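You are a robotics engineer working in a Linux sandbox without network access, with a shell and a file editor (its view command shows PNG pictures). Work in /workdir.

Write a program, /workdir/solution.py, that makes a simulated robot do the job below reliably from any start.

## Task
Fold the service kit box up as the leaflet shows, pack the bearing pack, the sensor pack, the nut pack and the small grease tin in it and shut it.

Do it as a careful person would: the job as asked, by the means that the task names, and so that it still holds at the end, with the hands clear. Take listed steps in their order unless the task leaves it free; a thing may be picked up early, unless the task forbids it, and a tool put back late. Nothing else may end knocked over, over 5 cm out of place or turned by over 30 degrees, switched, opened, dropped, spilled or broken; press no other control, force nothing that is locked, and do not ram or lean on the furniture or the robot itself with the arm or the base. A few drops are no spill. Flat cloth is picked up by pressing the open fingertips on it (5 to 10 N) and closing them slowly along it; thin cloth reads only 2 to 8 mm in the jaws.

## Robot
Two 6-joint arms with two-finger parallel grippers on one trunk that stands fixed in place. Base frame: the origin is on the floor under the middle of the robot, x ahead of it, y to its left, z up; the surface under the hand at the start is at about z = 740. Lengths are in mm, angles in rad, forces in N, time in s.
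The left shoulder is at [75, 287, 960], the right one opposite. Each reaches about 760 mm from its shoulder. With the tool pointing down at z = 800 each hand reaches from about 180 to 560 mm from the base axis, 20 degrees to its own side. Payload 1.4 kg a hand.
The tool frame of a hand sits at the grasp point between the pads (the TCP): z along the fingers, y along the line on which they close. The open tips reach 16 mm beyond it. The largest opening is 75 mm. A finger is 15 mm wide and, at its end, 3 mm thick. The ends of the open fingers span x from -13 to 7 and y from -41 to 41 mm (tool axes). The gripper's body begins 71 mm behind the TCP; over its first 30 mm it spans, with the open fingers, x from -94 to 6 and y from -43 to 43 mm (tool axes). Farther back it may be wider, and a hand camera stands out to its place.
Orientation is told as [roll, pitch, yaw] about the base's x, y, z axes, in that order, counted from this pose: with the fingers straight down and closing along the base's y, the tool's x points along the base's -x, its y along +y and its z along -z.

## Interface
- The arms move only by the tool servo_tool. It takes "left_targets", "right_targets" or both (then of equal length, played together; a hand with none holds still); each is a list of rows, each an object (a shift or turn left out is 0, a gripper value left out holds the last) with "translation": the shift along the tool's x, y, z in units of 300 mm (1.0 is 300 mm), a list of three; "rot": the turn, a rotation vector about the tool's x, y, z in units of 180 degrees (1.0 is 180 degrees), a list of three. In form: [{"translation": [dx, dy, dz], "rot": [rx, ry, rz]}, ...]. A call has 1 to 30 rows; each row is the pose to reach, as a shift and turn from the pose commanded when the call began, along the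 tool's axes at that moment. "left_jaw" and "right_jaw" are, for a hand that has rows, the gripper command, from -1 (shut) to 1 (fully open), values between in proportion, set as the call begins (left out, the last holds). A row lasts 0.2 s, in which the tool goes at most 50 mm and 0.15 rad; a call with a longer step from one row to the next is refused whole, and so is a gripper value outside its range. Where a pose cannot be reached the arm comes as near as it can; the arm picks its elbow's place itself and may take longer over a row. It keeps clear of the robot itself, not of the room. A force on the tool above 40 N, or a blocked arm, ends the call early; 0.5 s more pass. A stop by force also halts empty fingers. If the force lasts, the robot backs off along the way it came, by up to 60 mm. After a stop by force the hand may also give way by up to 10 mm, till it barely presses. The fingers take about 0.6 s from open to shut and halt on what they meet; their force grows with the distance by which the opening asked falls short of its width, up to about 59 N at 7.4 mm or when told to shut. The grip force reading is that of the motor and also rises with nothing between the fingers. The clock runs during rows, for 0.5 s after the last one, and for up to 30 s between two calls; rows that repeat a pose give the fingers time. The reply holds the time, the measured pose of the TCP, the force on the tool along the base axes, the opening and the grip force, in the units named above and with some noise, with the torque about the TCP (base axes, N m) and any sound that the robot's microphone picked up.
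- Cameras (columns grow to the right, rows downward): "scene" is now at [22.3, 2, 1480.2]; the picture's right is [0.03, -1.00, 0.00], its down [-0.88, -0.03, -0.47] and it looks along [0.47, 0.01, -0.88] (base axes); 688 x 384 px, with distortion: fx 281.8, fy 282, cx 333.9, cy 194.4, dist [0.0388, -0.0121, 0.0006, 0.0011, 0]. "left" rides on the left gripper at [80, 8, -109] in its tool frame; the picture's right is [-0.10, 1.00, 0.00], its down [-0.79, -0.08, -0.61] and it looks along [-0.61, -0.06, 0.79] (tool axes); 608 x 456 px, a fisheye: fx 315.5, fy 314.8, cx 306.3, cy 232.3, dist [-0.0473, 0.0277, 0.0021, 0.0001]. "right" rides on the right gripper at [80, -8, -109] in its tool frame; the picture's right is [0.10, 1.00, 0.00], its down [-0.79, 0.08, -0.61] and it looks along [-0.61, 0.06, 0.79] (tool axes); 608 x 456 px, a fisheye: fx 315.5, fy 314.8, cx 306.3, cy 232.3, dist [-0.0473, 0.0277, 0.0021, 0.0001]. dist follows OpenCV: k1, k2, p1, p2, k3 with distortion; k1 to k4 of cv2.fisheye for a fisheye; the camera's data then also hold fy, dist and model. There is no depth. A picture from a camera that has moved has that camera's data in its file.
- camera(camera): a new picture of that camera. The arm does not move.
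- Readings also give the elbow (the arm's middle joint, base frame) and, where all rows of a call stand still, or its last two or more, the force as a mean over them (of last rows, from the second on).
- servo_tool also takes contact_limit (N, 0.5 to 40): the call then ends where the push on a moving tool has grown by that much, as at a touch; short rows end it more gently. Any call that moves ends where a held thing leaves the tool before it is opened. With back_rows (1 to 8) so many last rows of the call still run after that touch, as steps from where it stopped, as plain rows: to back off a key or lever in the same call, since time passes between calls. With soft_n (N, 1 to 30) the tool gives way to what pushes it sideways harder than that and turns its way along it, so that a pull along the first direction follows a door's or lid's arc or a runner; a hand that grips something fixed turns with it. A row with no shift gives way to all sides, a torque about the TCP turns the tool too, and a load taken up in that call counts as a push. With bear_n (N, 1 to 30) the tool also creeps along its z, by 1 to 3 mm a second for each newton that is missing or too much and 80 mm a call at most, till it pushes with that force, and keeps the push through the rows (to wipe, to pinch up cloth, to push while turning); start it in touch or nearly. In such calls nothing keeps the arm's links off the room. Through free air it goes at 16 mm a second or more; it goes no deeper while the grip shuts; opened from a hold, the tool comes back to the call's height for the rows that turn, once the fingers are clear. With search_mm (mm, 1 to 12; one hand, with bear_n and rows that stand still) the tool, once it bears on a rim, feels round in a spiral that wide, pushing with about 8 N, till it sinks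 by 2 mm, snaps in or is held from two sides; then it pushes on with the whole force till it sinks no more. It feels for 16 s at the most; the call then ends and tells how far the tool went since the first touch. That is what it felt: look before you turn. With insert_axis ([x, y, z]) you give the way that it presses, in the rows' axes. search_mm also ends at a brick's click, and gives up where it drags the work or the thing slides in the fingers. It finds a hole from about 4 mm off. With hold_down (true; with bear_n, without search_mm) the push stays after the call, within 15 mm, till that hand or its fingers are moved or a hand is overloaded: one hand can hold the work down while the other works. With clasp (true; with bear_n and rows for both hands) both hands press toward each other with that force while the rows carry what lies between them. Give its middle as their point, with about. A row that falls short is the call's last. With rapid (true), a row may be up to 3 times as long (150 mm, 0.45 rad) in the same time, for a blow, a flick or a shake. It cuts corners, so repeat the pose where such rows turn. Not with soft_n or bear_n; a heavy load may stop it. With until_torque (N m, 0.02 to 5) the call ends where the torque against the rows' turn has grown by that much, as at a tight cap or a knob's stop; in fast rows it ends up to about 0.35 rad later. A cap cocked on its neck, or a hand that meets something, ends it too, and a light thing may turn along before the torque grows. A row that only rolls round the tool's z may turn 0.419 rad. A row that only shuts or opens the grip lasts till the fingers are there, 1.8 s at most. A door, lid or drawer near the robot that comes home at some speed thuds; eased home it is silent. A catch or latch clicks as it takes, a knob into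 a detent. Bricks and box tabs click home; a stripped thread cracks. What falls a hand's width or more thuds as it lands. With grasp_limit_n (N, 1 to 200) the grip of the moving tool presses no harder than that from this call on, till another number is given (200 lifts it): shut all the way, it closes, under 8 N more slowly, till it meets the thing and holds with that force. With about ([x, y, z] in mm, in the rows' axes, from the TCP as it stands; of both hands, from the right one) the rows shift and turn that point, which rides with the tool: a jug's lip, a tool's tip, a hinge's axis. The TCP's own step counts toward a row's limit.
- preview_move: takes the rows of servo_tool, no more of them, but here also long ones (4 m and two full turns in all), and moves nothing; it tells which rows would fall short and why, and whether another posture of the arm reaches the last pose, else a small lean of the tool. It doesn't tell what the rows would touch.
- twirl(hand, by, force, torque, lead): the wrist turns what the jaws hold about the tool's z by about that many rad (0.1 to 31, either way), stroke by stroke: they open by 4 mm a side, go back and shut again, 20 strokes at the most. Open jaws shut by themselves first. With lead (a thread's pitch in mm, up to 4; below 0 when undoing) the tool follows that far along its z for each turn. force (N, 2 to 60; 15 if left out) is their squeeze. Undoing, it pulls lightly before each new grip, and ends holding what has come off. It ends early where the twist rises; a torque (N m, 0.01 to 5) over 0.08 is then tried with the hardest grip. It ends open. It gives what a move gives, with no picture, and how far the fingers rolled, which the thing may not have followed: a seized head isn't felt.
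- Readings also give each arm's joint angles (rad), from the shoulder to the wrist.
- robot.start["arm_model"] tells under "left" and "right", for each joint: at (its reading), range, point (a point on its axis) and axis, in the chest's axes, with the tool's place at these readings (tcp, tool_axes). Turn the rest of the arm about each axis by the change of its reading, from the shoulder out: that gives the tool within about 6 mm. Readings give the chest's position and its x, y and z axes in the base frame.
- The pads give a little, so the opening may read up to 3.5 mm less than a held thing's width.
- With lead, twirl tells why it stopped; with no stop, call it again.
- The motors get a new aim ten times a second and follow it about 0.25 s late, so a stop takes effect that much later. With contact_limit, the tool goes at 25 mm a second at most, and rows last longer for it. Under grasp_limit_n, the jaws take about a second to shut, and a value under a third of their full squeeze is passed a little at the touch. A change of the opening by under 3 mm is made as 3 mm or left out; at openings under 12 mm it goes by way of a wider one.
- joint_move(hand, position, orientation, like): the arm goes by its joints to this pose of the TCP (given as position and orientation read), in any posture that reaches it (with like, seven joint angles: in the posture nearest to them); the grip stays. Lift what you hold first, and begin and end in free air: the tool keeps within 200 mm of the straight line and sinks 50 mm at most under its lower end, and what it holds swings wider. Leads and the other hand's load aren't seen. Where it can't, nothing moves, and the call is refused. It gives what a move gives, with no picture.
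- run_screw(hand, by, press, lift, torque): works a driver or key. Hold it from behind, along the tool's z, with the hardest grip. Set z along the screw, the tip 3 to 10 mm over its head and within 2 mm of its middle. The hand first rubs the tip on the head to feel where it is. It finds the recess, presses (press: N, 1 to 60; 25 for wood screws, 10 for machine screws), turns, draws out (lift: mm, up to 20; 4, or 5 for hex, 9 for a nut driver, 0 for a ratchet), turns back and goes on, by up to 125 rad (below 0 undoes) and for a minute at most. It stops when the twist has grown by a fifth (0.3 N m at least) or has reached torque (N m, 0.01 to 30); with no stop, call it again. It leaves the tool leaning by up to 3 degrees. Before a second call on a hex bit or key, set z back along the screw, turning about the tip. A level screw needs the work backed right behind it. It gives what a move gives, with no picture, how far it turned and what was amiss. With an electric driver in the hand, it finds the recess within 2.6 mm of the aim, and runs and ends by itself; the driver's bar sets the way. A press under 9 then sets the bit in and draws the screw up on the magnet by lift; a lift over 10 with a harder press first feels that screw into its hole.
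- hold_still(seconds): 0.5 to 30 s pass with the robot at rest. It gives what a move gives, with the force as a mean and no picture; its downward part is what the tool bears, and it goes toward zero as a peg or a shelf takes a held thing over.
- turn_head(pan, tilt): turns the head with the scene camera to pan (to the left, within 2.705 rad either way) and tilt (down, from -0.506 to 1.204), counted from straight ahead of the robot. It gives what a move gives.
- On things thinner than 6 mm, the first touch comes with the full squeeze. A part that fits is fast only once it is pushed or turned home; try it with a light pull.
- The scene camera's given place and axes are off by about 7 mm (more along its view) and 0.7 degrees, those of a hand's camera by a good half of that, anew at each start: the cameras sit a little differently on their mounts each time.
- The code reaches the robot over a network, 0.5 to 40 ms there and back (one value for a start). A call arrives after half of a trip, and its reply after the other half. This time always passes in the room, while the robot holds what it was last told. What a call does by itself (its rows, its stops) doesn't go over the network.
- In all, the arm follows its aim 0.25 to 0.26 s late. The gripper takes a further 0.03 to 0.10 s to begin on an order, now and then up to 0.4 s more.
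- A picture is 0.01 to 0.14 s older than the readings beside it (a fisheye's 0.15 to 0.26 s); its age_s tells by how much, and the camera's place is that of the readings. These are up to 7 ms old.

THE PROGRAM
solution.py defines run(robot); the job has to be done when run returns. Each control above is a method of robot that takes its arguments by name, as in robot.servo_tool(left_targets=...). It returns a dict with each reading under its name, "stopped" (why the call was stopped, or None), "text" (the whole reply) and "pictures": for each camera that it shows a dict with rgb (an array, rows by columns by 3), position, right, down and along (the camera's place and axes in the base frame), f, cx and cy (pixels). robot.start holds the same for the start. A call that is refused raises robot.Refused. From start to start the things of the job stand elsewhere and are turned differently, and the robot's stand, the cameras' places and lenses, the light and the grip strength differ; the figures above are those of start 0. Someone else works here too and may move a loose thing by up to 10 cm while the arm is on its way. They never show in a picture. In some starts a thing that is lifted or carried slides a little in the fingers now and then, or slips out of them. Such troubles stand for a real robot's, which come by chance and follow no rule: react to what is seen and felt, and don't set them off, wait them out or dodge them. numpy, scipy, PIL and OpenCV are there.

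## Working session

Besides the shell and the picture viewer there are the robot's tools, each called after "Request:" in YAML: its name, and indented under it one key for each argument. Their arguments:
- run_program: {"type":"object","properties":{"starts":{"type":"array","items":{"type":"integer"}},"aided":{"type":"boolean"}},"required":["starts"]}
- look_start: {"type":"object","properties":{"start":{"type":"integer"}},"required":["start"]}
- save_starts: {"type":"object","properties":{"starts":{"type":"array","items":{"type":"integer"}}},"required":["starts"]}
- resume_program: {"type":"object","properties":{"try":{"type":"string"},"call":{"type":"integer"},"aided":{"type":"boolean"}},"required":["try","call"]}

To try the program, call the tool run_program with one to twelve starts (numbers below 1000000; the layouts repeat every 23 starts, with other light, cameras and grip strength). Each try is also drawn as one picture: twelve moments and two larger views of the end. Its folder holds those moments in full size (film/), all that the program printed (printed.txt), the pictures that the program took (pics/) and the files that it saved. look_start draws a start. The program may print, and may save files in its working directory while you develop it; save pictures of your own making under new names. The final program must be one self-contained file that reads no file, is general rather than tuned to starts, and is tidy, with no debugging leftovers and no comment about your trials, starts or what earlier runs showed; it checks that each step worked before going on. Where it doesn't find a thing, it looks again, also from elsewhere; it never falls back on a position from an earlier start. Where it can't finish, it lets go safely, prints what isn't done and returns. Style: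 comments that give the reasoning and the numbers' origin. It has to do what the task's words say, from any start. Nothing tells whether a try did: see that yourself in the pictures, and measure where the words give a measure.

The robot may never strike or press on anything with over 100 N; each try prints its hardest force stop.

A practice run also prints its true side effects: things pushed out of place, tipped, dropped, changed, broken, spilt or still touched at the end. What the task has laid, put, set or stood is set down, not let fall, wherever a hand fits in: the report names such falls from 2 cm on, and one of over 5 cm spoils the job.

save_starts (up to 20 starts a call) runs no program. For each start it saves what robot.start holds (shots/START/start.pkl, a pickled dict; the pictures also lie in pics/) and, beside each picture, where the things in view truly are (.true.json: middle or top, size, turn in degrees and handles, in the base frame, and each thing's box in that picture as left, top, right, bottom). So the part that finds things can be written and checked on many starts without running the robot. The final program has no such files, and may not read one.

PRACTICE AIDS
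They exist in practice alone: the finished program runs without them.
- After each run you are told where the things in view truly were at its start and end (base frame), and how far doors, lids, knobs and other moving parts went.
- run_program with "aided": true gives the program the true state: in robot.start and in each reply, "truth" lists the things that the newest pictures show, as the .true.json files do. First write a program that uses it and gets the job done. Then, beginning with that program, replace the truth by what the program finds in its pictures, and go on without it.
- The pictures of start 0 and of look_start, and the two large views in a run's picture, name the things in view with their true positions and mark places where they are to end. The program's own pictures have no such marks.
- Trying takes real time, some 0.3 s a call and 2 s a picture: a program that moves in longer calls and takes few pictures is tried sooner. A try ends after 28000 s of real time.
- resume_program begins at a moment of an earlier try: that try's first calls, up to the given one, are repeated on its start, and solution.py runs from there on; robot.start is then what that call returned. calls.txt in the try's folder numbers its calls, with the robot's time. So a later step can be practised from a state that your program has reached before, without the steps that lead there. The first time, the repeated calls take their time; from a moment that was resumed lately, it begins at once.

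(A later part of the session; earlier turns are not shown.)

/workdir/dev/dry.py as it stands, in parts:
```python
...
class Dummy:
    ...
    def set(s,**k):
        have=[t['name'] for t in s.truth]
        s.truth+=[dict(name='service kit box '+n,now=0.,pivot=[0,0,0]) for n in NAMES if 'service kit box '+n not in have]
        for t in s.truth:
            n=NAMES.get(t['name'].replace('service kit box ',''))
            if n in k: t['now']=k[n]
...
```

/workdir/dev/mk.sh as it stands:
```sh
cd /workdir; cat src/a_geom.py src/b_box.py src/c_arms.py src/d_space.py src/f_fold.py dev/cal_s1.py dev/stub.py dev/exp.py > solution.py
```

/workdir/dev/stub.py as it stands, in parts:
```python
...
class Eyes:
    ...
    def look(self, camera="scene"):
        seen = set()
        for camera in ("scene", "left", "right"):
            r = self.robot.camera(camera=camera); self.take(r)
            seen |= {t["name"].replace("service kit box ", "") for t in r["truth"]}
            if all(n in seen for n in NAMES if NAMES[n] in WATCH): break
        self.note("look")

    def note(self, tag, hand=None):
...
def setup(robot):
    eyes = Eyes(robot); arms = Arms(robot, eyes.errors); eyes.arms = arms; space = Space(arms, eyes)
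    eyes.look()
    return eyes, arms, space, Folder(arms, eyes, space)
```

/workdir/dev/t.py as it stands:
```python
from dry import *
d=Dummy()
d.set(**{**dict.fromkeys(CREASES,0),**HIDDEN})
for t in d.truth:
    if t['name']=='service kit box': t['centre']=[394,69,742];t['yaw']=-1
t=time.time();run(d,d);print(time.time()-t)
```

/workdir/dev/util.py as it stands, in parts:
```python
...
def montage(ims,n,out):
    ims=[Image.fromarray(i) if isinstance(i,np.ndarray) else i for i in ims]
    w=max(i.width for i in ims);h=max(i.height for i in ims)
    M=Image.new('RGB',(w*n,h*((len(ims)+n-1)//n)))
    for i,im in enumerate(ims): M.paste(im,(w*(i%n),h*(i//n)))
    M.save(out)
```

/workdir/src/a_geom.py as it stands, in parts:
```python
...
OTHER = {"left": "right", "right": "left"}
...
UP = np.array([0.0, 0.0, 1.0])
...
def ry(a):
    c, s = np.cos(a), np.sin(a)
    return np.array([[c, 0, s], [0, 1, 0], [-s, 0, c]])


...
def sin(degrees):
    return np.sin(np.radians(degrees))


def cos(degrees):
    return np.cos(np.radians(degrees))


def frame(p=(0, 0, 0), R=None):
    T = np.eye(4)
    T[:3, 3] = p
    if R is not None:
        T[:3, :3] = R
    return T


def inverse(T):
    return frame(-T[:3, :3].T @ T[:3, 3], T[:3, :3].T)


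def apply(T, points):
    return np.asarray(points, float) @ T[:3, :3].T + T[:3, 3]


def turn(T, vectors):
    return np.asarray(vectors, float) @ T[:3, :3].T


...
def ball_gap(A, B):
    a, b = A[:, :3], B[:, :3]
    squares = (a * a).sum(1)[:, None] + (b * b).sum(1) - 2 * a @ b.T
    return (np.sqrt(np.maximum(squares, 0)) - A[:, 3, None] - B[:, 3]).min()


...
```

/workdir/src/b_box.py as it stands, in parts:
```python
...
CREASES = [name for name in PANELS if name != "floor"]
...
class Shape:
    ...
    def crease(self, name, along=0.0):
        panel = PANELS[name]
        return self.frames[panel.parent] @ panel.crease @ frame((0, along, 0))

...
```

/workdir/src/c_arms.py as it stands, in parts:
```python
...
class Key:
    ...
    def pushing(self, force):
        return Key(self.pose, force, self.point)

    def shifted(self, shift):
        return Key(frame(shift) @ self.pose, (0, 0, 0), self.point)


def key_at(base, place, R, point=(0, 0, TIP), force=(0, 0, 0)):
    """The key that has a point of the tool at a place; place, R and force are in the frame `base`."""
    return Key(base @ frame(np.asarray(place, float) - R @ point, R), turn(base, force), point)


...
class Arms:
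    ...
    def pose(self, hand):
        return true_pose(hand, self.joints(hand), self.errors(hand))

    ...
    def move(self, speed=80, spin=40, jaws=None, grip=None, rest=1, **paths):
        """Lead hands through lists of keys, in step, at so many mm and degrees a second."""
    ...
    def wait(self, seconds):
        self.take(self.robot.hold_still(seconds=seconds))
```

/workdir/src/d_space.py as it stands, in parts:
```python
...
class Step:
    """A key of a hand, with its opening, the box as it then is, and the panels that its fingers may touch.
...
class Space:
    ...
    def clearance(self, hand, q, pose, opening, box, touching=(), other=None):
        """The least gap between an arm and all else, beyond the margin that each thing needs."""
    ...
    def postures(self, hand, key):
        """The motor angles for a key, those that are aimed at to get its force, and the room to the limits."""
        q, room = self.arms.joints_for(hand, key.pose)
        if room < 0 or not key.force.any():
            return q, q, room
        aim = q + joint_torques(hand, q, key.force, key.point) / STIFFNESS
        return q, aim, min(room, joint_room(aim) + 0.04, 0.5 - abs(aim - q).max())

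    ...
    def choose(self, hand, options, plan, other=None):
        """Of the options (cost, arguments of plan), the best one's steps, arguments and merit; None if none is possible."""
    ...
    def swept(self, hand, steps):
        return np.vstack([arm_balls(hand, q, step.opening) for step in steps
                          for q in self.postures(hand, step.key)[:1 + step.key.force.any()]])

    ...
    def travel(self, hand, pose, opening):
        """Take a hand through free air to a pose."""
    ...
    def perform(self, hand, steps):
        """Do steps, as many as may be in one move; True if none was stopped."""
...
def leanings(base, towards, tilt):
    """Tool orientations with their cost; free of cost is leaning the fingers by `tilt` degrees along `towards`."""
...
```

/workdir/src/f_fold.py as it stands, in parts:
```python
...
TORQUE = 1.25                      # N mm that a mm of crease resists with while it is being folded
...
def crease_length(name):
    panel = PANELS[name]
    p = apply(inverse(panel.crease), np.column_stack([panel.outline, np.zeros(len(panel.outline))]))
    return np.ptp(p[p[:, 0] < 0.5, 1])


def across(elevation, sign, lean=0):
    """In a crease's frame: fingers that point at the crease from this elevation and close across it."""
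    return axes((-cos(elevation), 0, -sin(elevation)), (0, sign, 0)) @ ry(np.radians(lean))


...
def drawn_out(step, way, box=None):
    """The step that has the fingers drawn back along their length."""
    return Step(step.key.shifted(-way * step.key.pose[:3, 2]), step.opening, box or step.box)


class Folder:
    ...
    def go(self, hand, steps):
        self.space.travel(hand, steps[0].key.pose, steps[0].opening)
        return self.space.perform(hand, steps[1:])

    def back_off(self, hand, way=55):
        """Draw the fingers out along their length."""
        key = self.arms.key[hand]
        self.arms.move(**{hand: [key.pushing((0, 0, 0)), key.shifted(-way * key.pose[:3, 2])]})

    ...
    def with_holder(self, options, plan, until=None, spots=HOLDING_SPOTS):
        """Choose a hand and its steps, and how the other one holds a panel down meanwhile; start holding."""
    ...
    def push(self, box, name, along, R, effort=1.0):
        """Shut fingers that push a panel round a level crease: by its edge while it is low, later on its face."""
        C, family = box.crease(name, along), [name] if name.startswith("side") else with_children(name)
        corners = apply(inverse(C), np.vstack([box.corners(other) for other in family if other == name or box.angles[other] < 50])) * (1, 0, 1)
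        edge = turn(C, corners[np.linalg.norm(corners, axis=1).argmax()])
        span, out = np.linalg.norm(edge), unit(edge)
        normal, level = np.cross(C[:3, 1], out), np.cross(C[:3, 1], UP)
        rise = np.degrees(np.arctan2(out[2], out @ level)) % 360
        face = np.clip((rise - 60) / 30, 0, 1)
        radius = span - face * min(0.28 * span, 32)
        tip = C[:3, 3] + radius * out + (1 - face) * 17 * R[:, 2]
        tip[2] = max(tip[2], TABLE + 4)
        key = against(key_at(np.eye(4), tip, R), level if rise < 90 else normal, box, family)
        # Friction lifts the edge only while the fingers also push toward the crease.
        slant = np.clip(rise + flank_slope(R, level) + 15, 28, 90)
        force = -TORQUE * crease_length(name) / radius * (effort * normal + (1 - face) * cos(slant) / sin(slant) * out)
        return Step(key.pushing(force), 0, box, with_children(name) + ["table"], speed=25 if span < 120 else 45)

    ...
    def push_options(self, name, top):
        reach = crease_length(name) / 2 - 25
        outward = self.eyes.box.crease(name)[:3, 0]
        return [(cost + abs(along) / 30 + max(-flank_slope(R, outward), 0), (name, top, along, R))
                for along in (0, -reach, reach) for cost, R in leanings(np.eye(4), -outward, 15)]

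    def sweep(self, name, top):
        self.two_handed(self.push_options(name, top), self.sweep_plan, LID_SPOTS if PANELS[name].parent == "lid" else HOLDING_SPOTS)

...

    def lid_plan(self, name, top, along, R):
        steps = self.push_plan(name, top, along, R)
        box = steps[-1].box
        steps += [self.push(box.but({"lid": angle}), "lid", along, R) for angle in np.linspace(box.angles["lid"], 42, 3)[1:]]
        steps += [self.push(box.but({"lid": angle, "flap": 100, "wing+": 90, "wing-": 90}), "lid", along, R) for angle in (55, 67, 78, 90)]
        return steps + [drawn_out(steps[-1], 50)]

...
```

```bash
cd /workdir; ls runs/049_start1/film; tail -16 runs/049_start1/calls.txt | tr '\n' ';'; python3 - <<'E'
import sys;sys.path.insert(0,'dev')
from util import *
fs=sorted(glob.glob('runs/049_start1/film/*'))[-6:]
print(fs, Image.open(fs[0]).size)
montage([Image.open(f).convert('RGB').crop((150,80,450,300)).resize((600,440)) for f in fs],3,'pics/a.png')
E
```

```text
00_684s.png
01_721s.png
02_742s.png
03_742s.png
04_781s.png
05_781s.png
06_781s.png
07_824s.png
08_824s.png
09_856s.png
10_901s.png
11_901s.png
246 850.9 s servo_tool;247 852.4 s servo_tool;248 853.9 s servo_tool;249 856.4 s servo_tool;250 856.4 s camera;251 866.9 s servo_tool;252 870.0 s servo_tool;253 872.8 s servo_tool;254 874.5 s servo_tool;255 876.0 s servo_tool;256 882.5 s servo_tool;257 883.4 s servo_tool;258 893.9 s hold_still;259 898.9 s servo_tool;260 901.4 s servo_tool;261 901.4 s camera;['runs/049_start1/film/06_781s.png', 'runs/049_start1/film/07_824s.png', 'runs/049_start1/film/08_824s.png', 'runs/049_start1/film/09_856s.png', 'runs/049_start1/film/10_901s.png', 'runs/049_start1/film/11_901s.png'] (640, 400)
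```

View /workdir/pics/a.png

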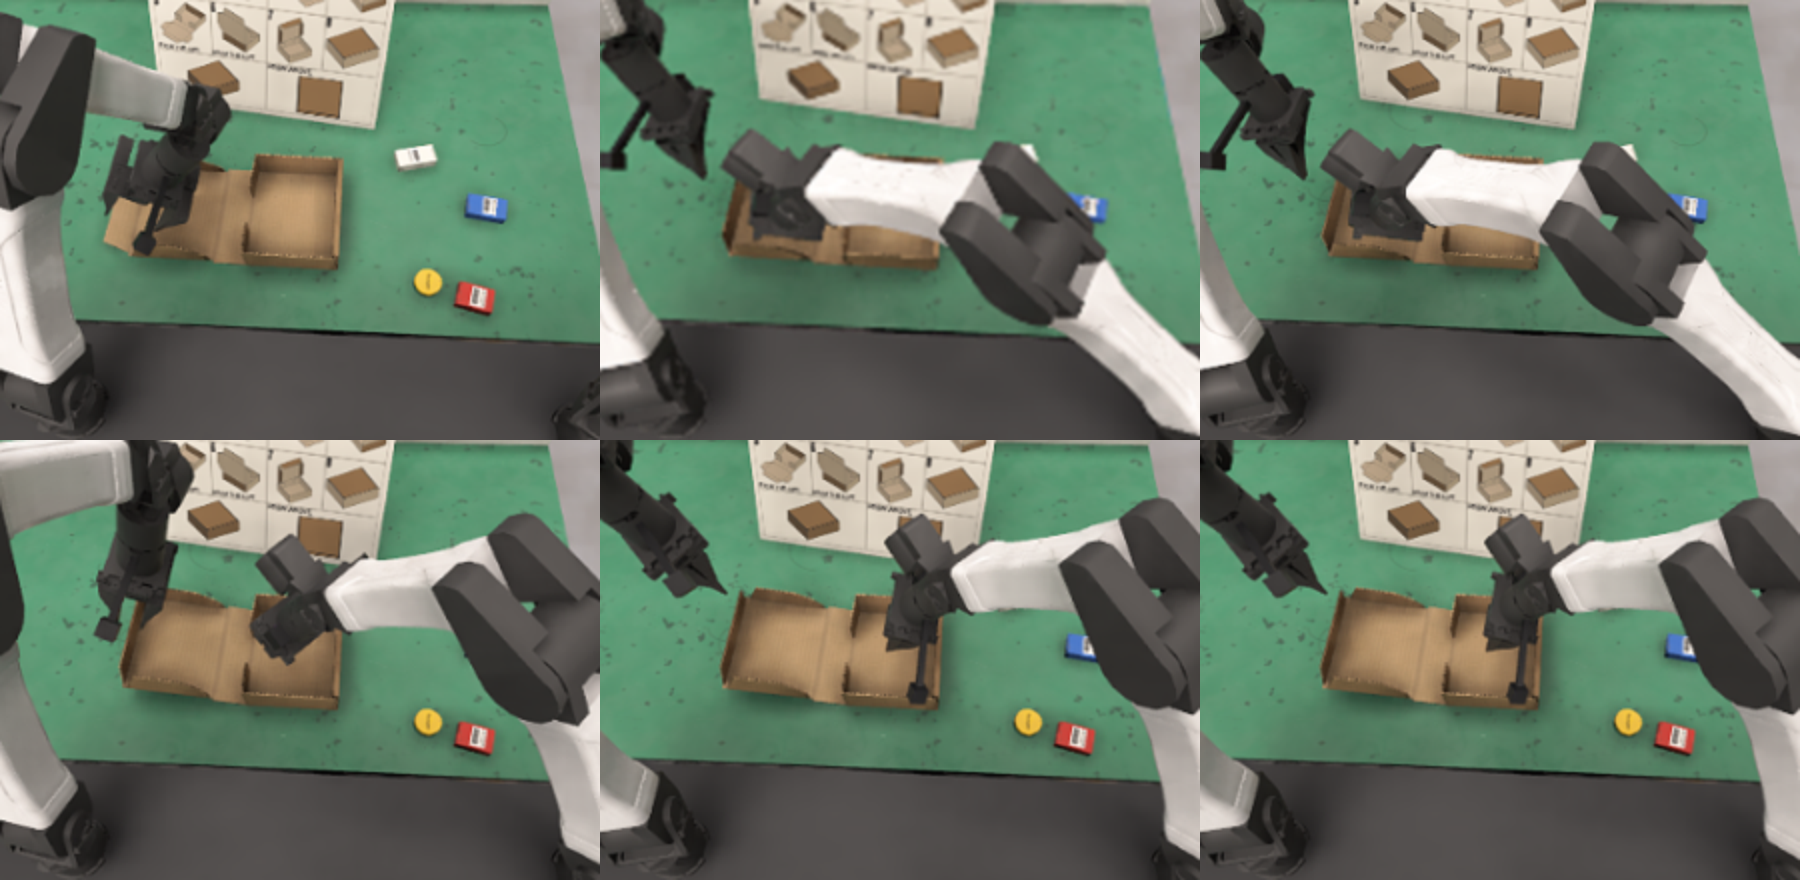

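```bash
cd /workdir; cat > dev/exp.py <<'E'
HIDDEN.update({"side+": 90, "side-": 90, "front": 90, "top": 80, "inner": 100, "front ear+": 90, "front ear-": 90, "back ear+": 87, "back ear-": 87, "wing-": 92, "wing+": 98, "flap": 91, "back": 11})
def run(robot, d=None):
    WATCH[:] = ["flap", "lid", "back"]
    eyes, arms, space, f = setup(robot)
    def did(**k):
        if d: d.set(**k)
        eyes.look()
    f.sweep("back", 88); did(back=52)
    hand, steps = f.with_holder(f.push_options("back", 90), f.lid_plan, -5)
    other = OTHER[hand]
    f.go(hand, steps[:-5])
    eyes.look(); eyes.note("half", hand)
    f.back_off(other, 110)
    for st in steps[-5:-1]:
        space.perform(hand, [st]); eyes.look(); eyes.note(f"lid {st.box.angles['lid']}", hand)
    for press in (3, 8, 14):
        arms.move(30, rest=4, **{hand: steps[-2].key.pushing((0, 0, -press))})
        eyes.note(f"press {press}", hand)
    arms.wait(15)
    f.back_off(hand); eyes.look()
E
sh dev/mk.sh; cd dev; python3 t.py 2>&1 | grep -v "^look" | cut -c1-30,100-220
```

```text
holder right (0, 35) [ 0.2  0.
held 33s 394,69,-1,0| s-=90 s+8 | l [  3.4  81.5 165.4] want [  0.2  89.3 164.1] rot [-1.3 -0.4 -0.2] F [-0.4 -1.  -0.7] w 0.0 0.1
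Traceback (most recent call la
  File "/workdir/dev/t.py", li
    t=time.time();run(d,d);pri
                  ~~~^^^^^
  File "<string>", line 1100, 
  File "<string>", line 836, i
Trouble: the two hands find no
```

```bash
cd /workdir/dev; cat > t3.py <<'E'
from dry import *
d=Dummy()
d.set(**{**dict.fromkeys(CREASES,0),**HIDDEN,"back":52})
for t in d.truth:
    if t['name']=='service kit box': t['centre']=[394,69,742];t['yaw']=-1
eyes, arms, space, f = setup(d)
def why(hand,steps,other=None):
    o=[]
    for st in steps:
        q,aim,room=space.postures(hand,st.key)
        c=space.clearance(hand,q,st.key.pose,st.opening,st.box,st.touching,other) if room>-0.1 else np.nan
        o.append(f"{room*100:.0f}/{c:.0f}")
    return ' '.join(o)
if __name__=='__main__':
    for cost,a in sorted(f.push_options("back",90),key=lambda o:o[0])[:8]:
        st=f.lid_plan(*a);print(a[3][:,0].round(1),a[3][:,2].round(1),why('left',st))
    for s in st: print(apply(inverse(eyes.box.base)@s.key.pose,(0,0,16)),s.key.force)
E
python3 t3.py
```

```text
look 0s 394,69,-1,0| s-=90 s+=90 fe-=90 fe+=90 be-=87 be+=87 f=90 t=80 i=100 b=52 fl=91 w-=92 w+=98
[ 1.  -0.  -0.1] [-0.1 -0.2 -1. ] -94/nan -97/nan -103/nan -103/nan -102/nan -89/nan -76/nan -65/nan -55/nan -51/nan -48/nan -47/nan -46/nan -50/nan
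[-1.   0.   0.1] [-0.1 -0.2 -1. ] 8/40 29/15 30/30 30/30 25/38 24/25 25/14 27/16 33/27 38/43 44/54 49/40 49/29 41/46
[-0.7 -0.7  0.2] [-0.1 -0.2 -1. ] 11/40 31/15 32/39 32/39 28/40 27/21 30/19 33/35 40/51 46/57 49/57 49/39 48/27 49/46
[ 0.  -1.   0.2] [-0.1 -0.2 -1. ] 15/39 35/15 36/49 36/49 32/49 32/42 35/38 23/48 14/58 9/64 6/57 5/38 4/27 7/46
[ 0.7 -0.7  0.1] [-0.1 -0.2 -1. ] -4/40 -12/nan -17/nan -17/nan -29/nan -41/nan -54/nan -66/nan -76/nan -80/nan -83/nan -85/nan -86/nan -82/nan
[1.  0.  0.1] [ 0.1 -0.2 -1. ] -98/nan -103/nan -107/nan -107/nan -93/nan -79/nan -65/nan -52/nan -43/nan -39/nan -36/nan -34/nan -34/nan -35/nan
[-1.  -0.  -0.1] [ 0.1 -0.2 -1. ] 43/40 62/15 63/38 50/38 48/45 48/45 48/32 47/35 48/46 49/61 49/58 49/40 49/29 81/46
[-0.7 -0.7  0.1] [ 0.1 -0.2 -1. ] 45/40 64/15 65/45 50/45 48/52 48/47 48/39 48/49 49/41 49/64 49/57 49/38 49/27 80/46
[ -4.4 228.8 186. ] [0. 0. 0.]
[  2.3 217.7 137.7] [0. 0. 0.]
[  2.3 200.7 137.7] [0. 0. 0.]
[  2.3 200.7 137.7] [-0.  -0.2 -0.3]
[  1.9 163.8 158.2] [-0.  -1.1  0.5]
[  1.  122.9 165.5] [-0.  -1.3  0.3]
[ -0.   83.6 163.2] [-0.  -1.4 -0. ]
[  0.   42.4 157.9] [-0.  -1.8 -0.7]
[ -0.    5.7 137.7] [-0.  -1.5 -1.3]
[ -0.  -12.2 118.7] [-0.  -1.1 -1.6]
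[ -0.  -24.5  97.9] [-0.  -0.8 -1.8]
[ -0.  -31.4  77.3] [-0.  -0.4 -1.9]
[ -0.  -34.3  54.4] [-0. -0. -2.]
[ -6.7 -23.2 102.7] [0. 0. 0.]
```

```bash
cd /workdir; cat > dev/exp.py <<'E'
HIDDEN.update({"side+": 90, "side-": 90, "front": 90, "top": 80, "inner": 100, "front ear+": 90, "front ear-": 90, "back ear+": 87, "back ear-": 87, "wing-": 92, "wing+": 98, "flap": 91, "back": 11})
def run(robot, d=None):
    WATCH[:] = ["flap", "lid", "back"]
    eyes, arms, space, f = setup(robot)
    def did(**k):
        if d: d.set(**k)
        eyes.look()
    f.sweep("back", 88); did(back=52)
    hand, other = "left", "right"
    steps = space.choose(hand, f.push_options("back", 90), f.lid_plan)[0]
    base = eyes.box.base
    def hp(R):
        key = key_at(np.eye(4), apply(base, (0, -73.5, 55)), R, force=(0, 0, -12))
        tuck = [key_at(np.eye(4), apply(base, (0, y, 76)), R) for y in (-85, -61)]
        return [Step(key.shifted(-55 * R[:, 2]), 0, eyes.box)] + [Step(key, 0, st.box, ["top", "front", "inner", "flap"]) for st in steps[-6:-4]] + [Step(k, 0, steps[-4].box, ["flap"]) for k in tuck]
    hs, a, m = space.choose(other, [(c, (R,)) for c, R in leanings(base, (0, 1, 0), 45)], hp, space.swept(hand, steps[-6:-1]))
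    print(a[0].round(1), m)
    space.travel(other, hs[0].key.pose, 0)
    key = hs[1].key
    arms.move(40, **{other: [key.shifted(6 * UP), key.shifted(2 * UP), key.shifted(-2 * UP), key]})
    f.go(hand, steps[:-6])
    for st in steps[-6:-3]:
        space.perform(hand, [st]); eyes.note(f"lid {st.box.angles['lid']}", hand)
    eyes.look()
    arms.move(30, **{other: [key.pushing((0, 0, 0)), key.shifted((0, -10, 12)), hs[-2].key, hs[-1].key]}); eyes.note("tuck", other)
    space.perform(hand, [steps[-3]]); eyes.note("78", hand)
    arms.move(30, **{other: [hs[-2].key, hs[-2].key.shifted((0, -30, 10))]})
    space.perform(hand, [steps[-2]]); eyes.look(); eyes.note("90", hand)
    for press in (5, 10):
        arms.move(30, rest=4, **{hand: steps[-2].key.pushing((0, 0, -press))})
        eyes.note(f"press {press}", hand)
    arms.wait(15)
    f.back_off(hand); eyes.look(); arms.wait(20); eyes.look()
E
sh dev/mk.sh; cd dev; python3 t.py 2>&1 | grep -v "^look" | cut -c1-30,100-220
```

```text
holder right (0, 35) [ 0.2  0.
held 33s 394,69,-1,0| s-=90 s+8 | l [  3.4  81.5 165.4] want [  0.2  89.3 164.1] rot [-1.3 -0.4 -0.2] F [-0.4 -1.  -0.7] w 0.0 0.1
Traceback (most recent call la
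  File "/workdir/dev/t.py", li
    t=time.time();run(d,d);pri
                  ~~~^^^^^
  File "<string>", line 1107, 
TypeError: cannot unpack non-i
```

Request:
resume_program:
  try: "049_start1"
  call: 250
  aided: true

```text
start 1: the program crashed; ended at 902 s after 13 calls; force stops 0; side effects: none; picture: runs/050_start1/film.png
truly, at the start (base frame, mm): service kit box middle [389.0, 69.0, 741.0], turned -3.0 degrees; bearing pack middle [422.0, -259.0, 749.0], turned 171.0 degrees; service kit box inside top [389.0, 71.0, 743.0], turned -3.0 degrees; sensor pack middle [522.0, -142.0, 749.0], turned 13.0 degrees; nut pack middle [259.0, -225.0, 749.0], turned 166.0 degrees; small grease tin middle [281.0, -153.0, 749.0], turned -7.0 degrees; service kit box left side middle [272.0, 75.0, 741.0], turned to 0.0 degrees (shut 90.0, open 0.0); service kit box left front ear middle [267.0, -28.0, 741.0], turned to -0.0 degrees (shut 90.0, open 0.0); service kit box left back ear middle [277.0, 176.0, 741.0], turned to 0.0 degrees (shut 90.0, open 0.0); service kit box front wall middle [384.0, -33.0, 741.0], turned to -0.0 degrees (shut 90.0, open 0.0); service kit box wall top middle [383.0, -62.0, 741.0], turned to -0.0 degrees (shut 90.0, open 0.0); service kit box back wall middle [394.0, 171.0, 741.0], turned to -0.0 degrees (shut 90.0, open 0.0); service kit box inner wall middle [382.0, -90.0, 741.0], turned to -0.0 degrees (shut 90.0, open 0.0); service kit box left lid wing middle [292.0, 276.0, 741.0], turned to 0.0 degrees (shut 90.0, open 0.0); service kit box right side middle [506.0, 64.0, 741.0], turned to 0.0 degrees (shut 90.0, open 0.0); service kit box right front ear middle [501.0, -39.0, 741.0], turned to -0.0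 degrees (shut 90.0, open 0.0)
truly, at the end (base frame, mm): service kit box middle [393.0, 68.0, 741.0], turned -1.0 degrees; bearing pack middle [422.0, -259.0, 749.0], turned 171.0 degrees; service kit box inside top [393.0, 69.0, 743.0], turned -1.0 degrees; sensor pack middle [522.0, -142.0, 749.0], turned 13.0 degrees; nut pack middle [259.0, -225.0, 749.0], turned 166.0 degrees; small grease tin middle [281.0, -153.0, 749.0], turned -7.0 degrees; service kit box lid flap middle [396.0, 281.0, 881.0], turned to 89.3 degrees (shut 90.0, open 0.0); service kit box wall top middle [392.0, -6.0, 793.0], turned to 79.1 degrees (shut 90.0, open 0.0); service kit box inner wall middle [392.0, -2.0, 769.0], turned to 99.9 degrees (shut 90.0, open 0.0); service kit box left side middle [301.0, 69.0, 767.0], turned to 88.7 degrees (shut 90.0, open 0.0); service kit box front wall middle [392.0, -9.0, 767.0], turned to 89.5 degrees (shut 90.0, open 0.0); service kit box left back ear middle [331.0, 142.0, 768.0], turned to 89.0 degrees (shut 90.0, open 0.0); service kit box left front ear middle [329.0, -5.0, 768.0], turned to 89.6 degrees (shut 90.0, open 0.0); service kit box back wall middle [395.0, 164.0, 758.0], turned to 39.0 degrees (shut 90.0, open 0.0); service kit box right back ear middle [458.0, 140.0, 768.0], turned to 89.0 degrees (shut 90.0, open 0.0); service kit box right side middle [485.0, 66.0, 767.0], turned to 88.7 degrees (shut 90.0, open 0.0)
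truly, parts that move: service kit box left side turns from 90 (shut) to 0 (open) degrees: 0 at the start, 0 to 88.8 on the way, 88.7 at the end; service kit box left front ear turns from 90 (shut) to 0 (open) degrees: -0 at the start, -0 to 89.6 on the way, 89.6 at the end; service kit box left back ear turns from 90 (shut) to 0 (open) degrees: 0 at the start, 0 to 89 on the way, 89 at the end; service kit box front wall turns from 90 (shut) to 0 (open) degrees: -0 at the start, -0 to 89.5 on the way, 89.5 at the end; service kit box wall top turns from 90 (shut) to 0 (open) degrees: -0 at the start, -0 to 79.2 on the way, 79.1 at the end; service kit box back wall turns from 90 (shut) to 0 (open) degrees: -0 at the start, -0 to 82.3 on the way, 39 at the end; service kit box inner wall turns from 90 (shut) to 0 (open) degrees: -0 at the start, -0 to 99.9 on the way, 99.9 at the end; service kit box left lid wing turns from 90 (shut) to 0 (open) degrees: 0 at the start, 0 to 92.5 on the way, 92.4 at the end
look 856s 393,68,-1,0| s-=89 s+=89 fe+=90 be-=88 be+=87 f=90 t=79 i=100 b=11 fl=89 w-=92 w+=98
holder right (0, 35) [ 0.2  0.4 -0.9] 33 worker ['back', 88, 0, [0.1, -0.2, -1.0]] 37
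held 895s 393,68,-1,0| s-=89 s+=89 fe+=90 be-=89 be+=89 f=90 t=79 i=100 b=82 l=9 fl=89 w-=92 w+=98 | l [  2.   86.7 170. ] want [  0.2  91.3 164.4] rot [-0.9 -1.  -0.1] F [-1.3  0.9  0.1] w 0.0 25.6
look 902s 393,68,-1,0| s-=89 s+=89 fe+=90 be-=89 be+=89 f=90 t=79 i=100 b=39 fl=89 w-=92 w+=98
Traceback (most recent call last):
  File "solution.py", line 1107, in run
    hs, a, m = space.choose(other, [(c, (R,)) for c, R in leanings(base, (0, 1, 0), 45)], hp, space.swept(hand, steps[-6:-1]))
    ^^^^^^^^
TypeError: cannot unpack non-iterable NoneType object
```

```bash
cd /workdir; python3 - <<'E'
s=open('dev/exp.py').read()
s=s.replace('''    f.sweep("back", 88); did(back=52)
''','').replace('"back": 11','"back": 39')
s=s.replace('''steps = space.choose(hand, f.push_options("back", 90), f.lid_plan)[0]''','''steps = space.choose(hand, [(c, ("back", 88, 0, R)) for c, R in leanings(np.eye(4), (0, -1, 0), 30) if R[1, 0] < -0.5 or abs(R[0, 0]) > 0.9], f.lid_plan)[0]; print(steps[0].key.pose.round(1))''')
s=s.replace('''    hs, a, m =''','''    if d:
        sw = space.swept(hand, steps[-6:-1])
        for c, R in sorted(leanings(base, (0, 1, 0), 45), key=lambda o: o[0])[:8]:
            print(R[:, 0].round(1), [(round(space.postures(other, st.key)[2] * 100), round(space.clearance(other, space.postures(other, st.key)[0], st.key.pose, 0, st.box, st.touching)), round(ball_gap(space.swept(other, [st]), sw))) for st in hp(R)])
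    hs, a, m =''')
open('dev/exp.py','w').write(s)
E
sh dev/mk.sh; cd dev; python3 t.py 2>&1 | grep -v "^look" | cut -c1-120; tail -1 ../runs/050_start1/calls.txt
```

```text
[[ -1.    0.    0.2 386.1]
 [ -0.1   0.9  -0.4 341.8]
 [ -0.2  -0.4  -0.9 905.8]
 [  0.    0.    0.    1. ]]
[ 1. -0.  0.] [(-45, 51, 76), (-33, 22, 34), (-33, 22, 34), (-36, 21, 46), (-29, 18, 24)]
[0.8 0.4 0.4] [(-102, 51, 74), (-101, 22, 33), (-101, 22, 33), (-105, 20, 46), (-97, 16, 24)]
[0.  0.7 0.7] [(5, 51, 73), (-9, 26, 26), (-9, 26, 26), (-5, 20, 41), (-14, 16, 24)]
[-0.8  0.4  0.4] [(79, 51, 72), (34, 22, 26), (34, 22, 26), (81, 20, 41), (83, 16, 17)]
[-1.  0.  0.] [(80, 51, 72), (36, 22, 25), (36, 22, 25), (82, 21, 41), (85, 18, 17)]
[-0.8 -0.4 -0.4] [(82, 51, 70), (38, 23, 23), (38, 23, 23), (84, 20, 38), (87, 12, 14)]
[-0.  -0.7 -0.7] [(85, 51, 66), (37, 26, 22), (37, 26, 22), (88, 20, 36), (90, 7, 13)]
[ 0.8 -0.4 -0.4] [(20, 51, 70), (32, 23, 23), (32, 23, 23), (28, 20, 38), (35, 12, 15)]
Traceback (most recent call last):
  File "/workdir/dev/t.py", line 6, in <module>
    t=time.time();run(d,d);print(time.time()-t)
                  ~~~^^^^^
  File "<string>", line 1110, in run
TypeError: cannot unpack non-iterable NoneType object
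263 902.2 s camera
```

```bash
cd /workdir; sed -i 's/min(0.28 \* span, 32)/min(0.3 * span, 45)/' src/f_fold.py; sh dev/mk.sh; cd dev; python3 t.py 2>&1 | grep -v "^look" | cut -c1-30,100-220 | tail -14
```

```text
[-0.  -0.7 -0.7] [(85, 51, 76)
[ 0.8 -0.4 -0.4] [(20, 51, 80)
[[-0.8  0.6  0. ]
 [ 0.4  0.6  0.7]
 [ 0.4  0.6 -0.7]] 31.18541601
lid 42.0 20s 394,69,-1,0| s-=9w+=98 | l [ -4.4  11.6 125.1] want [  0.   16.7 131. ] rot [-0.4  1.  -0.4] F [-0.4 -1.  -0.7] w 0.0 0.1
lid 55 21s 394,69,-1,0| s-=90 =98 | l [ -6.6  -1.6 105.9] want [  0.    0.3 114.8] rot [ 0.3  1.4 -0.2] F [-0.4 -1.  -0.7] w 0.0 0.1
lid 67 23s 394,69,-1,0| s-=90 =98 | l [ -7.6 -10.3  86.4] want [  0.  -11.1  97. ] rot [ 0.9  1.6 -0.1] F [-0.4 -1.  -0.7] w 0.0 0.1
tuck 26s 394,69,-1,0| s-=90 s+8 | r [  1.6 -58.8  74.3] want [ -0. -61.  76.] rot [-0.1 -0.1 -0.1] F [ 0.2 -0.8 -0.3] w 0.0 0.1
78 27s 394,69,-1,0| s-=90 s+=9| l [ -8.4 -14.6  67.4] want [ -0.  -17.9  79.3] rot [1.4 1.7 0.1] F [-0.4 -1.  -0.7] w 0.0 0.1
90 32s 394,69,-1,0| s-=90 s+=9| l [ -9.3 -15.5  45.9] want [ -0.  -21.5  59. ] rot [1.9 1.9 0.3] F [-0.4 -1.  -0.7] w 0.0 0.1
press 5 33s 394,69,-1,0| s-=90+=98 | l [-17.4  -7.2  35.8] want [ -0.  -21.5  59. ] rot [4.  3.5 0.4] F [-0.4 -1.  -0.7] w 0.0 0.1
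press 10 35s 394,69,-1,0| s-=9w+=98 | l [-32.4   7.2  19.6] want [ -0.  -21.5  59. ] rot [7.7 6.5 0.5] F [-0.4 -1.  -0.7] w 0.0 0.1
0.9549634456634521
```

Request:
resume_program:
  try: "050_start1"
  call: 263
  aided: true

```text
start 1: the program ran to its end; ended at 974 s after 23 calls; force stops 0; side effects: kit box lid is still touched; picture: runs/051_start1/film.png
truly, at the start (base frame, mm): service kit box middle [389.0, 69.0, 741.0], turned -3.0 degrees; bearing pack middle [422.0, -259.0, 749.0], turned 171.0 degrees; service kit box inside top [389.0, 71.0, 743.0], turned -3.0 degrees; sensor pack middle [522.0, -142.0, 749.0], turned 13.0 degrees; nut pack middle [259.0, -225.0, 749.0], turned 166.0 degrees; small grease tin middle [281.0, -153.0, 749.0], turned -7.0 degrees; service kit box left side middle [272.0, 75.0, 741.0], turned to 0.0 degrees (shut 90.0, open 0.0); service kit box left front ear middle [267.0, -28.0, 741.0], turned to -0.0 degrees (shut 90.0, open 0.0); service kit box left back ear middle [277.0, 176.0, 741.0], turned to 0.0 degrees (shut 90.0, open 0.0); service kit box front wall middle [384.0, -33.0, 741.0], turned to -0.0 degrees (shut 90.0, open 0.0); service kit box wall top middle [383.0, -62.0, 741.0], turned to -0.0 degrees (shut 90.0, open 0.0); service kit box back wall middle [394.0, 171.0, 741.0], turned to -0.0 degrees (shut 90.0, open 0.0); service kit box inner wall middle [382.0, -90.0, 741.0], turned to -0.0 degrees (shut 90.0, open 0.0); service kit box left lid wing middle [292.0, 276.0, 741.0], turned to 0.0 degrees (shut 90.0, open 0.0); service kit box right side middle [506.0, 64.0, 741.0], turned to 0.0 degrees (shut 90.0, open 0.0); service kit box right front ear middle [501.0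, -39.0, 741.0], turned to -0.0 degrees (shut 90.0, open 0.0)
truly, at the end (base frame, mm): service kit box middle [405.0, 34.0, 741.0], turned -7.0 degrees; bearing pack middle [422.0, -259.0, 749.0], turned 171.0 degrees; service kit box inside top [406.0, 36.0, 743.0], turned -7.0 degrees; sensor pack middle [522.0, -142.0, 749.0], turned 13.0 degrees; nut pack middle [259.0, -225.0, 749.0], turned 166.0 degrees; small grease tin middle [281.0, -153.0, 749.0], turned -7.0 degrees; service kit box lid middle [410.0, 70.0, 842.0], turned to 57.3 degrees (shut 90.0, open 0.0); service kit box wall top middle [396.0, -39.0, 793.0], turned to 78.6 degrees (shut 90.0, open 0.0); service kit box left lid wing middle [322.0, 65.0, 830.0], turned to 92.4 degrees (shut 90.0, open 0.0); service kit box front wall middle [396.0, -42.0, 767.0], turned to 89.6 degrees (shut 90.0, open 0.0); service kit box inner wall middle [397.0, -35.0, 769.0], turned to 100.5 degrees (shut 90.0, open 0.0); service kit box lid flap middle [401.0, -1.0, 886.0], turned to 60.4 degrees (shut 90.0, open 0.0); service kit box left back ear middle [352.0, 115.0, 768.0], turned to 89.2 degrees (shut 90.0, open 0.0); service kit box back wall middle [416.0, 115.0, 767.0], turned to 78.1 degrees (shut 90.0, open 0.0); service kit box left side middle [314.0, 46.0, 767.0], turned to 88.9 degrees (shut 90.0, open 0.0); service kit box right lid wing middle [492.0, 44.0, 830.0], turned to 97.5 degrees (shut 90.0, open 0.0)
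truly, parts that move: service kit box left side turns from 90 (shut) to 0 (open) degrees: 0 at the start, 0 to 88.9 on the way, 88.9 at the end; service kit box left front ear turns from 90 (shut) to 0 (open) degrees: -0 at the start, -0 to -0 on the way, -0 at the end; service kit box left back ear turns from 90 (shut) to 0 (open) degrees: 0 at the start, 0 to 99.6 on the way, 89.2 at the end; service kit box front wall turns from 90 (shut) to 0 (open) degrees: -0 at the start, -0 to 89.6 on the way, 89.6 at the end; service kit box wall top turns from 90 (shut) to 0 (open) degrees: -0 at the start, -0 to 79.2 on the way, 78.6 at the end; service kit box back wall turns from 90 (shut) to 0 (open) degrees: -0 at the start, -0 to 90.9 on the way, 78.1 at the end; service kit box inner wall turns from 90 (shut) to 0 (open) degrees: -0 at the start, -0 to 100.5 on the way, 100.5 at the end; service kit box left lid wing turns from 90 (shut) to 0 (open) degrees: 0 at the start, 0 to 92.5 on the way, 92.4 at the end
look 902s 393,68,-1,0| s-=89 s+=89 fe+=90 be-=89 be+=89 f=90 t=79 i=100 b=39 fl=89
[[ -1.    0.    0.2 385.1]
 [ -0.1   0.9  -0.4 340.3]
 [ -0.2  -0.4  -0.9 906.4]
 [  0.    0.    0.    1. ]]
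[[-0.8  0.6  0. ]
 [ 0.4  0.6  0.7]
 [ 0.4  0.6 -0.7]] 31.14039364308757
lid 42.0 921s 395,38,-3,25| s-=89 s+=89 fe+=90 be-=89 be+=89 f=90 t=79 i=100 b=85 l=4 fl=89 w-=92 w+=98 | l [ -3.3  19.7 130.3] want [  0.   16.7 131. ] rot [ 0.2  0.3 -0.1] F [-0.2  0.4 -0.1] w 0.0 25.2
lid 55 923s 399,36,-6,21| s-=89 s+=89 fe+=90 be-=91 be+=91 f=90 t=79 i=100 b=91 l=12 fl=89 w-=92 w+=98 | l [  1.2  15.  117.6] want [  0.    0.3 114.8] rot [ 1.7 -0.4  0.9] F [-0.2  5.3  4.7] w 0.0 25.5
lid 67 924s 400,37,-6,14| s-=89 s+=89 fe+=90 be-=100 be+=100 f=90 t=79 i=100 b=91 l=53 fl=89 w-=92 w+=98 | l [ 3.4 16.6 95.4] want [  0.  -11.1  97. ] rot [ 4.7 -0.5  2. ] F [1.6 7.4 5.5] w 0.0 25.3
look 924s 400,37,-6,14| s-=89 s+=89 fe+=90 be-=100 be+=100 f=90 t=79 i=100 b=91 l=53 fl=89 w-=92 w+=98
tuck 927s 407,38,-8,0| s-=89 s+=89 fe+=90 be-=92 be+=100 f=90 t=79 i=100 b=90 l=53 fl=104 w-=92 w+=98 | r [ -4.5 -38.9  72.2] want [ -4.9 -30.7  76. ] rot [-1.3  0.1 -0.5] F [-0.4 -1.3 -0.5] w 0.0 25.6
78 928s 408,35,-8,0| s-=89 s+=89 fe+=90 be-=92 be+=100 f=90 t=79 i=100 b=91 l=56 fl=109 w-=92 w+=98 | l [-8.7 22.4 91.5] want [-8.6 12.2 79.3] rot [ 0.7 -0.4  0.4] F [-2.8  4.8  9.4] w 0.0 25.6
look 933s 408,35,-8,0| s-=89 s+=89 fe+=90 be-=92 be+=100 f=90 t=79 i=100 b=90 l=82 fl=59 w-=92 w+=98
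90 933s 408,35,-8,0| s-=89 s+=89 fe+=90 be-=92 be+=100 f=90 t=79 i=100 b=90 l=82 fl=59 w-=92 w+=98 | l [-17.   12.7  63.7] want [-16.8   9.3  59. ] rot [ 0.3 -0.1  0. ] F [-2.   1.6  6. ] w 0.0 25.5
press 5 934s 408,35,-8,0| s-=89 s+=89 fe+=90 be-=92 be+=100 f=90 t=79 i=100 b=90 l=84 fl=52 w-=92 w+=98 | l [-17.1  13.   61.6] want [-16.8   9.3  59. ] rot [ 0.5 -0.1  0.1] F [-0.9  0.3  6.7] w 0.0 25.3
press 10 936s 408,35,-8,0| s-=89 s+=89 fe+=90 be-=92 be+=100 f=90 t=79 i=100 b=90 l=85 fl=40 w-=92 w+=98 | l [-17.7  13.4  58.6] want [-16.8   9.3  59. ] rot [ 0.6 -0.1  0.1] F [-0.3  1.5  9.7] w 0.0 25.1
look 954s 405,34,-7,0| s-=89 s+=89 fe+=90 be-=89 be+=100 f=90 t=79 i=100 b=78 l=57 fl=60 w-=92 w+=98
look 974s 405,34,-7,0| s-=89 s+=89 fe+=90 be-=89 be+=100 f=90 t=79 i=100 b=78 l=57 fl=60 w-=92 w+=98
```

```bash
cd /workdir; grep camera runs/049_start1/calls.txt | tail -5; python3 - <<'E'
s=open('src/f_fold.py').read()
s=s.replace('''        force = -TORQUE * crease_length(name) / radius * (effort * normal + (1 - face) * cos(slant) / sin(slant) * out)
''','''        lift = TORQUE * crease_length(name) / radius
        force = -effort * lift * normal - (1 - face) * max(lift * cos(slant) / sin(slant), 6 * cos(rise)) * out
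''')
s=s.replace('''    def lid_plan(self''','''    def wall_plan(self, name, along, sign, lean, boxes):
        """Fingers that hold the tray down by one of its walls."""
        box = self.eyes.box
        C = box.crease(name, along) @ frame(R=ry(-np.radians(box.angles[name])))
        key = key_at(C, (33, 0, 0), across(0, sign, lean))
        steps = [Step(key, 26, box, [name]), Step(key, 3, box, [name], grip=40)]
        steps += [Step(key.pushing((0, 0, -8)), 3, later, [name], grip=40) for later in boxes]
        steps += [Step(key, 26, boxes[-1], [name])]
        return [drawn_out(steps[0], 45)] + steps + [drawn_out(steps[-1], 55)]

    def lid_plan(self''')
open('src/f_fold.py','w').write(s)
E
cat > dev/exp.py <<'E'
HIDDEN.update({"side+": 90, "side-": 90, "front": 90, "top": 80, "inner": 100, "front ear+": 90, "front ear-": 90, "back ear+": 87, "back ear-": 87, "wing-": 92, "wing+": 98, "flap": 91})
def run(robot, d=None):
    WATCH[:] = ["flap", "lid", "back"]
    eyes, arms, space, f = setup(robot)
    def did(**k):
        if d: d.set(**k)
        eyes.look()
    f.sweep("flap", 160); did(flap=101)
    f.sweep("back", 90); did(back=40)
    hand, other = "left", "right"
    steps = space.choose(hand, [(c, ("back", 88, 0, R)) for c, R in leanings(np.eye(4), (0, -1, 0), 30) if R[1, 0] < -0.5 or abs(R[0, 0]) > 0.9], f.lid_plan)[0]
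    boxes = [st.box for st in steps[-8:-5]]
    hs, a, m = space.choose(other, [(abs(abs(lean) - 45) / 3, (n, along, sign, lean, boxes)) for n in ("side-", "side+") for along in (-45, -30, 30, 45) for sign in (1, -1) for lean in (-55, -45, -35, 35, 45, 55)], f.wall_plan, space.swept(hand, steps[-8:-5]))
    print(a[:4], m)
    f.go(other, hs[:-2])
    f.go(hand, steps[:-5]); eyes.look(); eyes.note("42", hand)
    space.perform(other, hs[-2:])
    for st in steps[-5:-1]:
        space.perform(hand, [st]); eyes.note(f"lid {st.box.angles['lid']}", hand)
    for press in (5, 10):
        arms.move(30, rest=4, **{hand: steps[-2].key.pushing((0, 0, -press))})
        eyes.note(f"press {press}", hand)
    arms.wait(15)
    f.back_off(hand, 90); eyes.look(); arms.wait(20); eyes.look()
E
sh dev/mk.sh; cd dev; python3 t.py 2>&1 | grep -v "^look" | cut -c1-60,100-220
```

```text
217 742.0 s camera
228 781.1 s camera
238 823.7 s camera
250 856.4 s camera
261 901.4 s camera
holder right (0, 160) [ 0.2  0.4 -0.9] 27 worker ['flap', 16
held 28s 394,69,-1,0| s-=90 s+=90 fe-=90 fe+=90 be-=87 be+=8 [-15.6 235.4  -0.4] want [ -0.  242.9  14. ] rot [-0.4  3.1 -0.5] F [-0.4 -1.  -0.7] w 0.0 0.1
holder right (0, 35) [ 0.2  0.4 -0.9] 27 worker ['back', 90,
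held 62s 394,69,-1,0| s-=90 s+=90 fe-=90 fe+=90 be-=87 be+=8l [ -2.   76.8 147.6] want [  0.   83.8 150.2] rot [-1.2  0.5 -0.5] F [-0.4 -1.  -0.7] w 0.0 0.1
Traceback (most recent call last):
  File "/workdir/dev/t.py", line 6, in <module>
    t=time.time();run(d,d);print(time.time()-t)
                  ~~~^^^^^
  File "<string>", line 1115, in run
TypeError: cannot unpack non-iterable NoneType object
```

```bash
cd /workdir; python3 - <<'E'
s=open('dev/exp.py').read()
s=s.replace('''    hs, a, m =''','''    if d:
        sw = space.swept(hand, steps[-8:-5])
        for a in [(n, al, sg, le, boxes) for n in ("side-", "side+","front") for al in (-40,40) for sg in (1,-1) for le in (-50,50)]:
            ss = f.wall_plan(*a); B = inverse(eyes.box.base)
            if a[0] == "front" or turn(B, ss[1].key.pose[:3, 2])[1] > 0 > apply(B, ss[1].key.pose[:3, 3])[1]:
              print("W", a[:4], turn(B, ss[1].key.pose[:3, 0]).round(1), " ".join("%d/%d/%d" % (space.postures(other, st.key)[2] * 100, space.clearance(other, space.postures(other, st.key)[0], st.key.pose, st.opening, st.box, st.touching), ball_gap(space.swept(other, [st]), sw)) for st in ss))
    hs, a, m =''')
open('dev/exp.py','w').write(s)
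E
sh dev/mk.sh; cd dev; python3 t.py 2>&1 | grep "^W" | cut -c1-200
```

```text
W ('side-', 40, 1, -50) [ 0.  -0.6 -0.8] 58/3/93 65/-3/74 65/-3/74 38/-3/74 38/-3/74 38/-3/74 65/-3/74 57/12/99
W ('side-', 40, -1, 50) [-0.   0.6  0.8] -28/3/131 -40/-7/110 -40/-7/110 -40/-7/110 -40/-7/110 -40/-7/110 -40/-7/110 -25/12/136
W ('side+', -40, 1, 50) [0.  0.6 0.8] 0/3/111 -9/-7/86 -9/-7/86 -9/-7/86 -9/-7/86 -9/-7/86 -9/-7/86 3/12/116
W ('side+', -40, -1, -50) [-0.  -0.6 -0.8] 75/3/97 79/-3/63 79/-3/63 41/-3/63 41/-3/63 41/-3/63 79/-3/63 75/12/102
W ('front', -40, 1, -50) [ 0.6  0.  -0.8] -95/5/44 -62/-5/22 -62/-7/22 -62/-7/22 -62/-7/22 -62/-18/22 -62/-18/22 -103/-20/49
W ('front', -40, 1, 50) [ 0.6 -0.   0.8] 16/-66/91 1/-62/86 1/-62/86 1/-62/86 1/-62/86 1/-62/86 1/-62/86 19/-65/93
W ('front', -40, -1, -50) [-0.6  0.  -0.8] 76/-21/61 80/2/47 80/-7/47 41/-7/47 41/-7/47 41/-17/47 80/-17/47 75/-30/67
W ('front', -40, -1, 50) [-0.6 -0.   0.8] -130/1/73 -97/-21/71 -97/-21/71 -97/-21/71 -97/-21/71 -97/-21/71 -97/-21/71 -138/-15/75
W ('front', 40, 1, -50) [ 0.6  0.  -0.8] -169/5/84 -135/2/67 -135/-7/67 -135/-7/67 -135/-7/67 -135/-17/67 -135/-17/67 -177/9/88
W ('front', 40, 1, 50) [ 0.6 -0.   0.8] -14/-27/57 -24/-21/58 -24/-21/58 -24/-21/58 -24/-21/58 -24/-21/58 -24/-21/58 -12/-33/60
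W ('front', 40, -1, -50) [-0.6  0.  -0.8] 86/5/33 90/-4/24 90/-7/24 39/-7/24 39/-7/24 39/-17/24 90/-17/24 85/-20/32
W ('front', 40, -1, 50) [-0.6 -0.   0.8] -203/3/101 -168/-9/95 -168/-9/95 -168/-9/95 -168/-9/95 -168/-9/95 -168/-9/95 -210/10/103
```

```bash
cd /workdir; sed -i 's/key_at(C, (33, 0, 0), across(0, sign, lean))/key_at(C, (37, 0, 0), across(0, sign, lean))/' src/f_fold.py; sed -i 's/for along in (-45, -30, 30, 45) for sign in (1, -1) for lean in (-55, -45, -35, 35, 45, 55)/for along in (-40, -32, 32, 40) for sign in (1, -1) for lean in (-55, -50, -45, -40)/' dev/exp.py; sh dev/mk.sh; cd dev; python3 t.py 2>&1 | grep -v "^look" | grep -v "^W ('front" | cut -c1-130
```

```text
holder right (0, 160) [ 0.2  0.4 -0.9] 27 worker ['flap', 160, 0, [0.1, -0.2, -1.0]] 31
held 28s 394,69,-1,0| s-=90 s+=90 fe-=90 fe+=90 be-=87 be+=87 f=90 t=80 i=100 fl=91 w-=92 w+=98 | l [-15.6 235.4  -0.4] want [ -0.
holder right (0, 35) [ 0.2  0.4 -0.9] 27 worker ['back', 90, 0, [0.1, -0.2, -1.0]] 37
held 62s 394,69,-1,0| s-=90 s+=90 fe-=90 fe+=90 be-=87 be+=87 f=90 t=80 i=100 fl=101 w-=92 w+=98 | l [ -2.   76.8 147.6] want [  0
W ('side-', 40, 1, -50) [ 0.  -0.6 -0.8] 58/7/92 65/-1/73 65/-1/73 38/-1/73 38/-1/73 38/-1/73 65/-1/73 57/16/98
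W ('side-', 40, -1, 50) [-0.   0.6  0.8] -28/7/131 -40/-7/109 -40/-7/109 -40/-7/109 -40/-7/109 -40/-7/109 -40/-7/109 -25/16/134
W ('side+', -40, 1, 50) [0.  0.6 0.8] 0/7/111 -9/-7/84 -9/-7/84 -9/-7/84 -9/-7/84 -9/-7/84 -9/-7/84 3/16/115
W ('side+', -40, -1, -50) [-0.  -0.6 -0.8] 75/7/95 79/-1/64 79/-1/64 41/-1/64 41/-1/64 41/-1/64 79/-1/64 75/16/101
('side+', -32, -1, -55) 22.32224734979334
42 94s 394,69,-1,0| s-=90 s+=90 fe-=90 fe+=90 be-=87 be+=87 f=90 t=80 i=100 b=40 fl=101 w-=92 w+=98 | l [ -4.4  11.6 125.1] want [
lid 55 98s 394,69,-1,0| s-=90 s+=90 fe-=90 fe+=90 be-=87 be+=87 f=90 t=80 i=100 b=40 fl=101 w-=92 w+=98 | l [ -6.6  -1.6 105.9] wa
lid 67 99s 394,69,-1,0| s-=90 s+=90 fe-=90 fe+=90 be-=87 be+=87 f=90 t=80 i=100 b=40 fl=101 w-=92 w+=98 | l [ -7.6 -10.3  86.4] wa
lid 78 101s 394,69,-1,0| s-=90 s+=90 fe-=90 fe+=90 be-=87 be+=87 f=90 t=80 i=100 b=40 fl=101 w-=92 w+=98 | l [ -8.4 -14.6  67.4] w
lid 90 102s 394,69,-1,0| s-=90 s+=90 fe-=90 fe+=90 be-=87 be+=87 f=90 t=80 i=100 b=40 fl=101 w-=92 w+=98 | l [ -9.3 -15.5  45.9] w
press 5 104s 394,69,-1,0| s-=90 s+=90 fe-=90 fe+=90 be-=87 be+=87 f=90 t=80 i=100 b=40 fl=101 w-=92 w+=98 | l [-17.4  -7.2  35.8] 
press 10 105s 394,69,-1,0| s-=90 s+=90 fe-=90 fe+=90 be-=87 be+=87 f=90 t=80 i=100 b=40 fl=101 w-=92 w+=98 | l [-32.4   7.2  19.6]
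11.511091470718384
```

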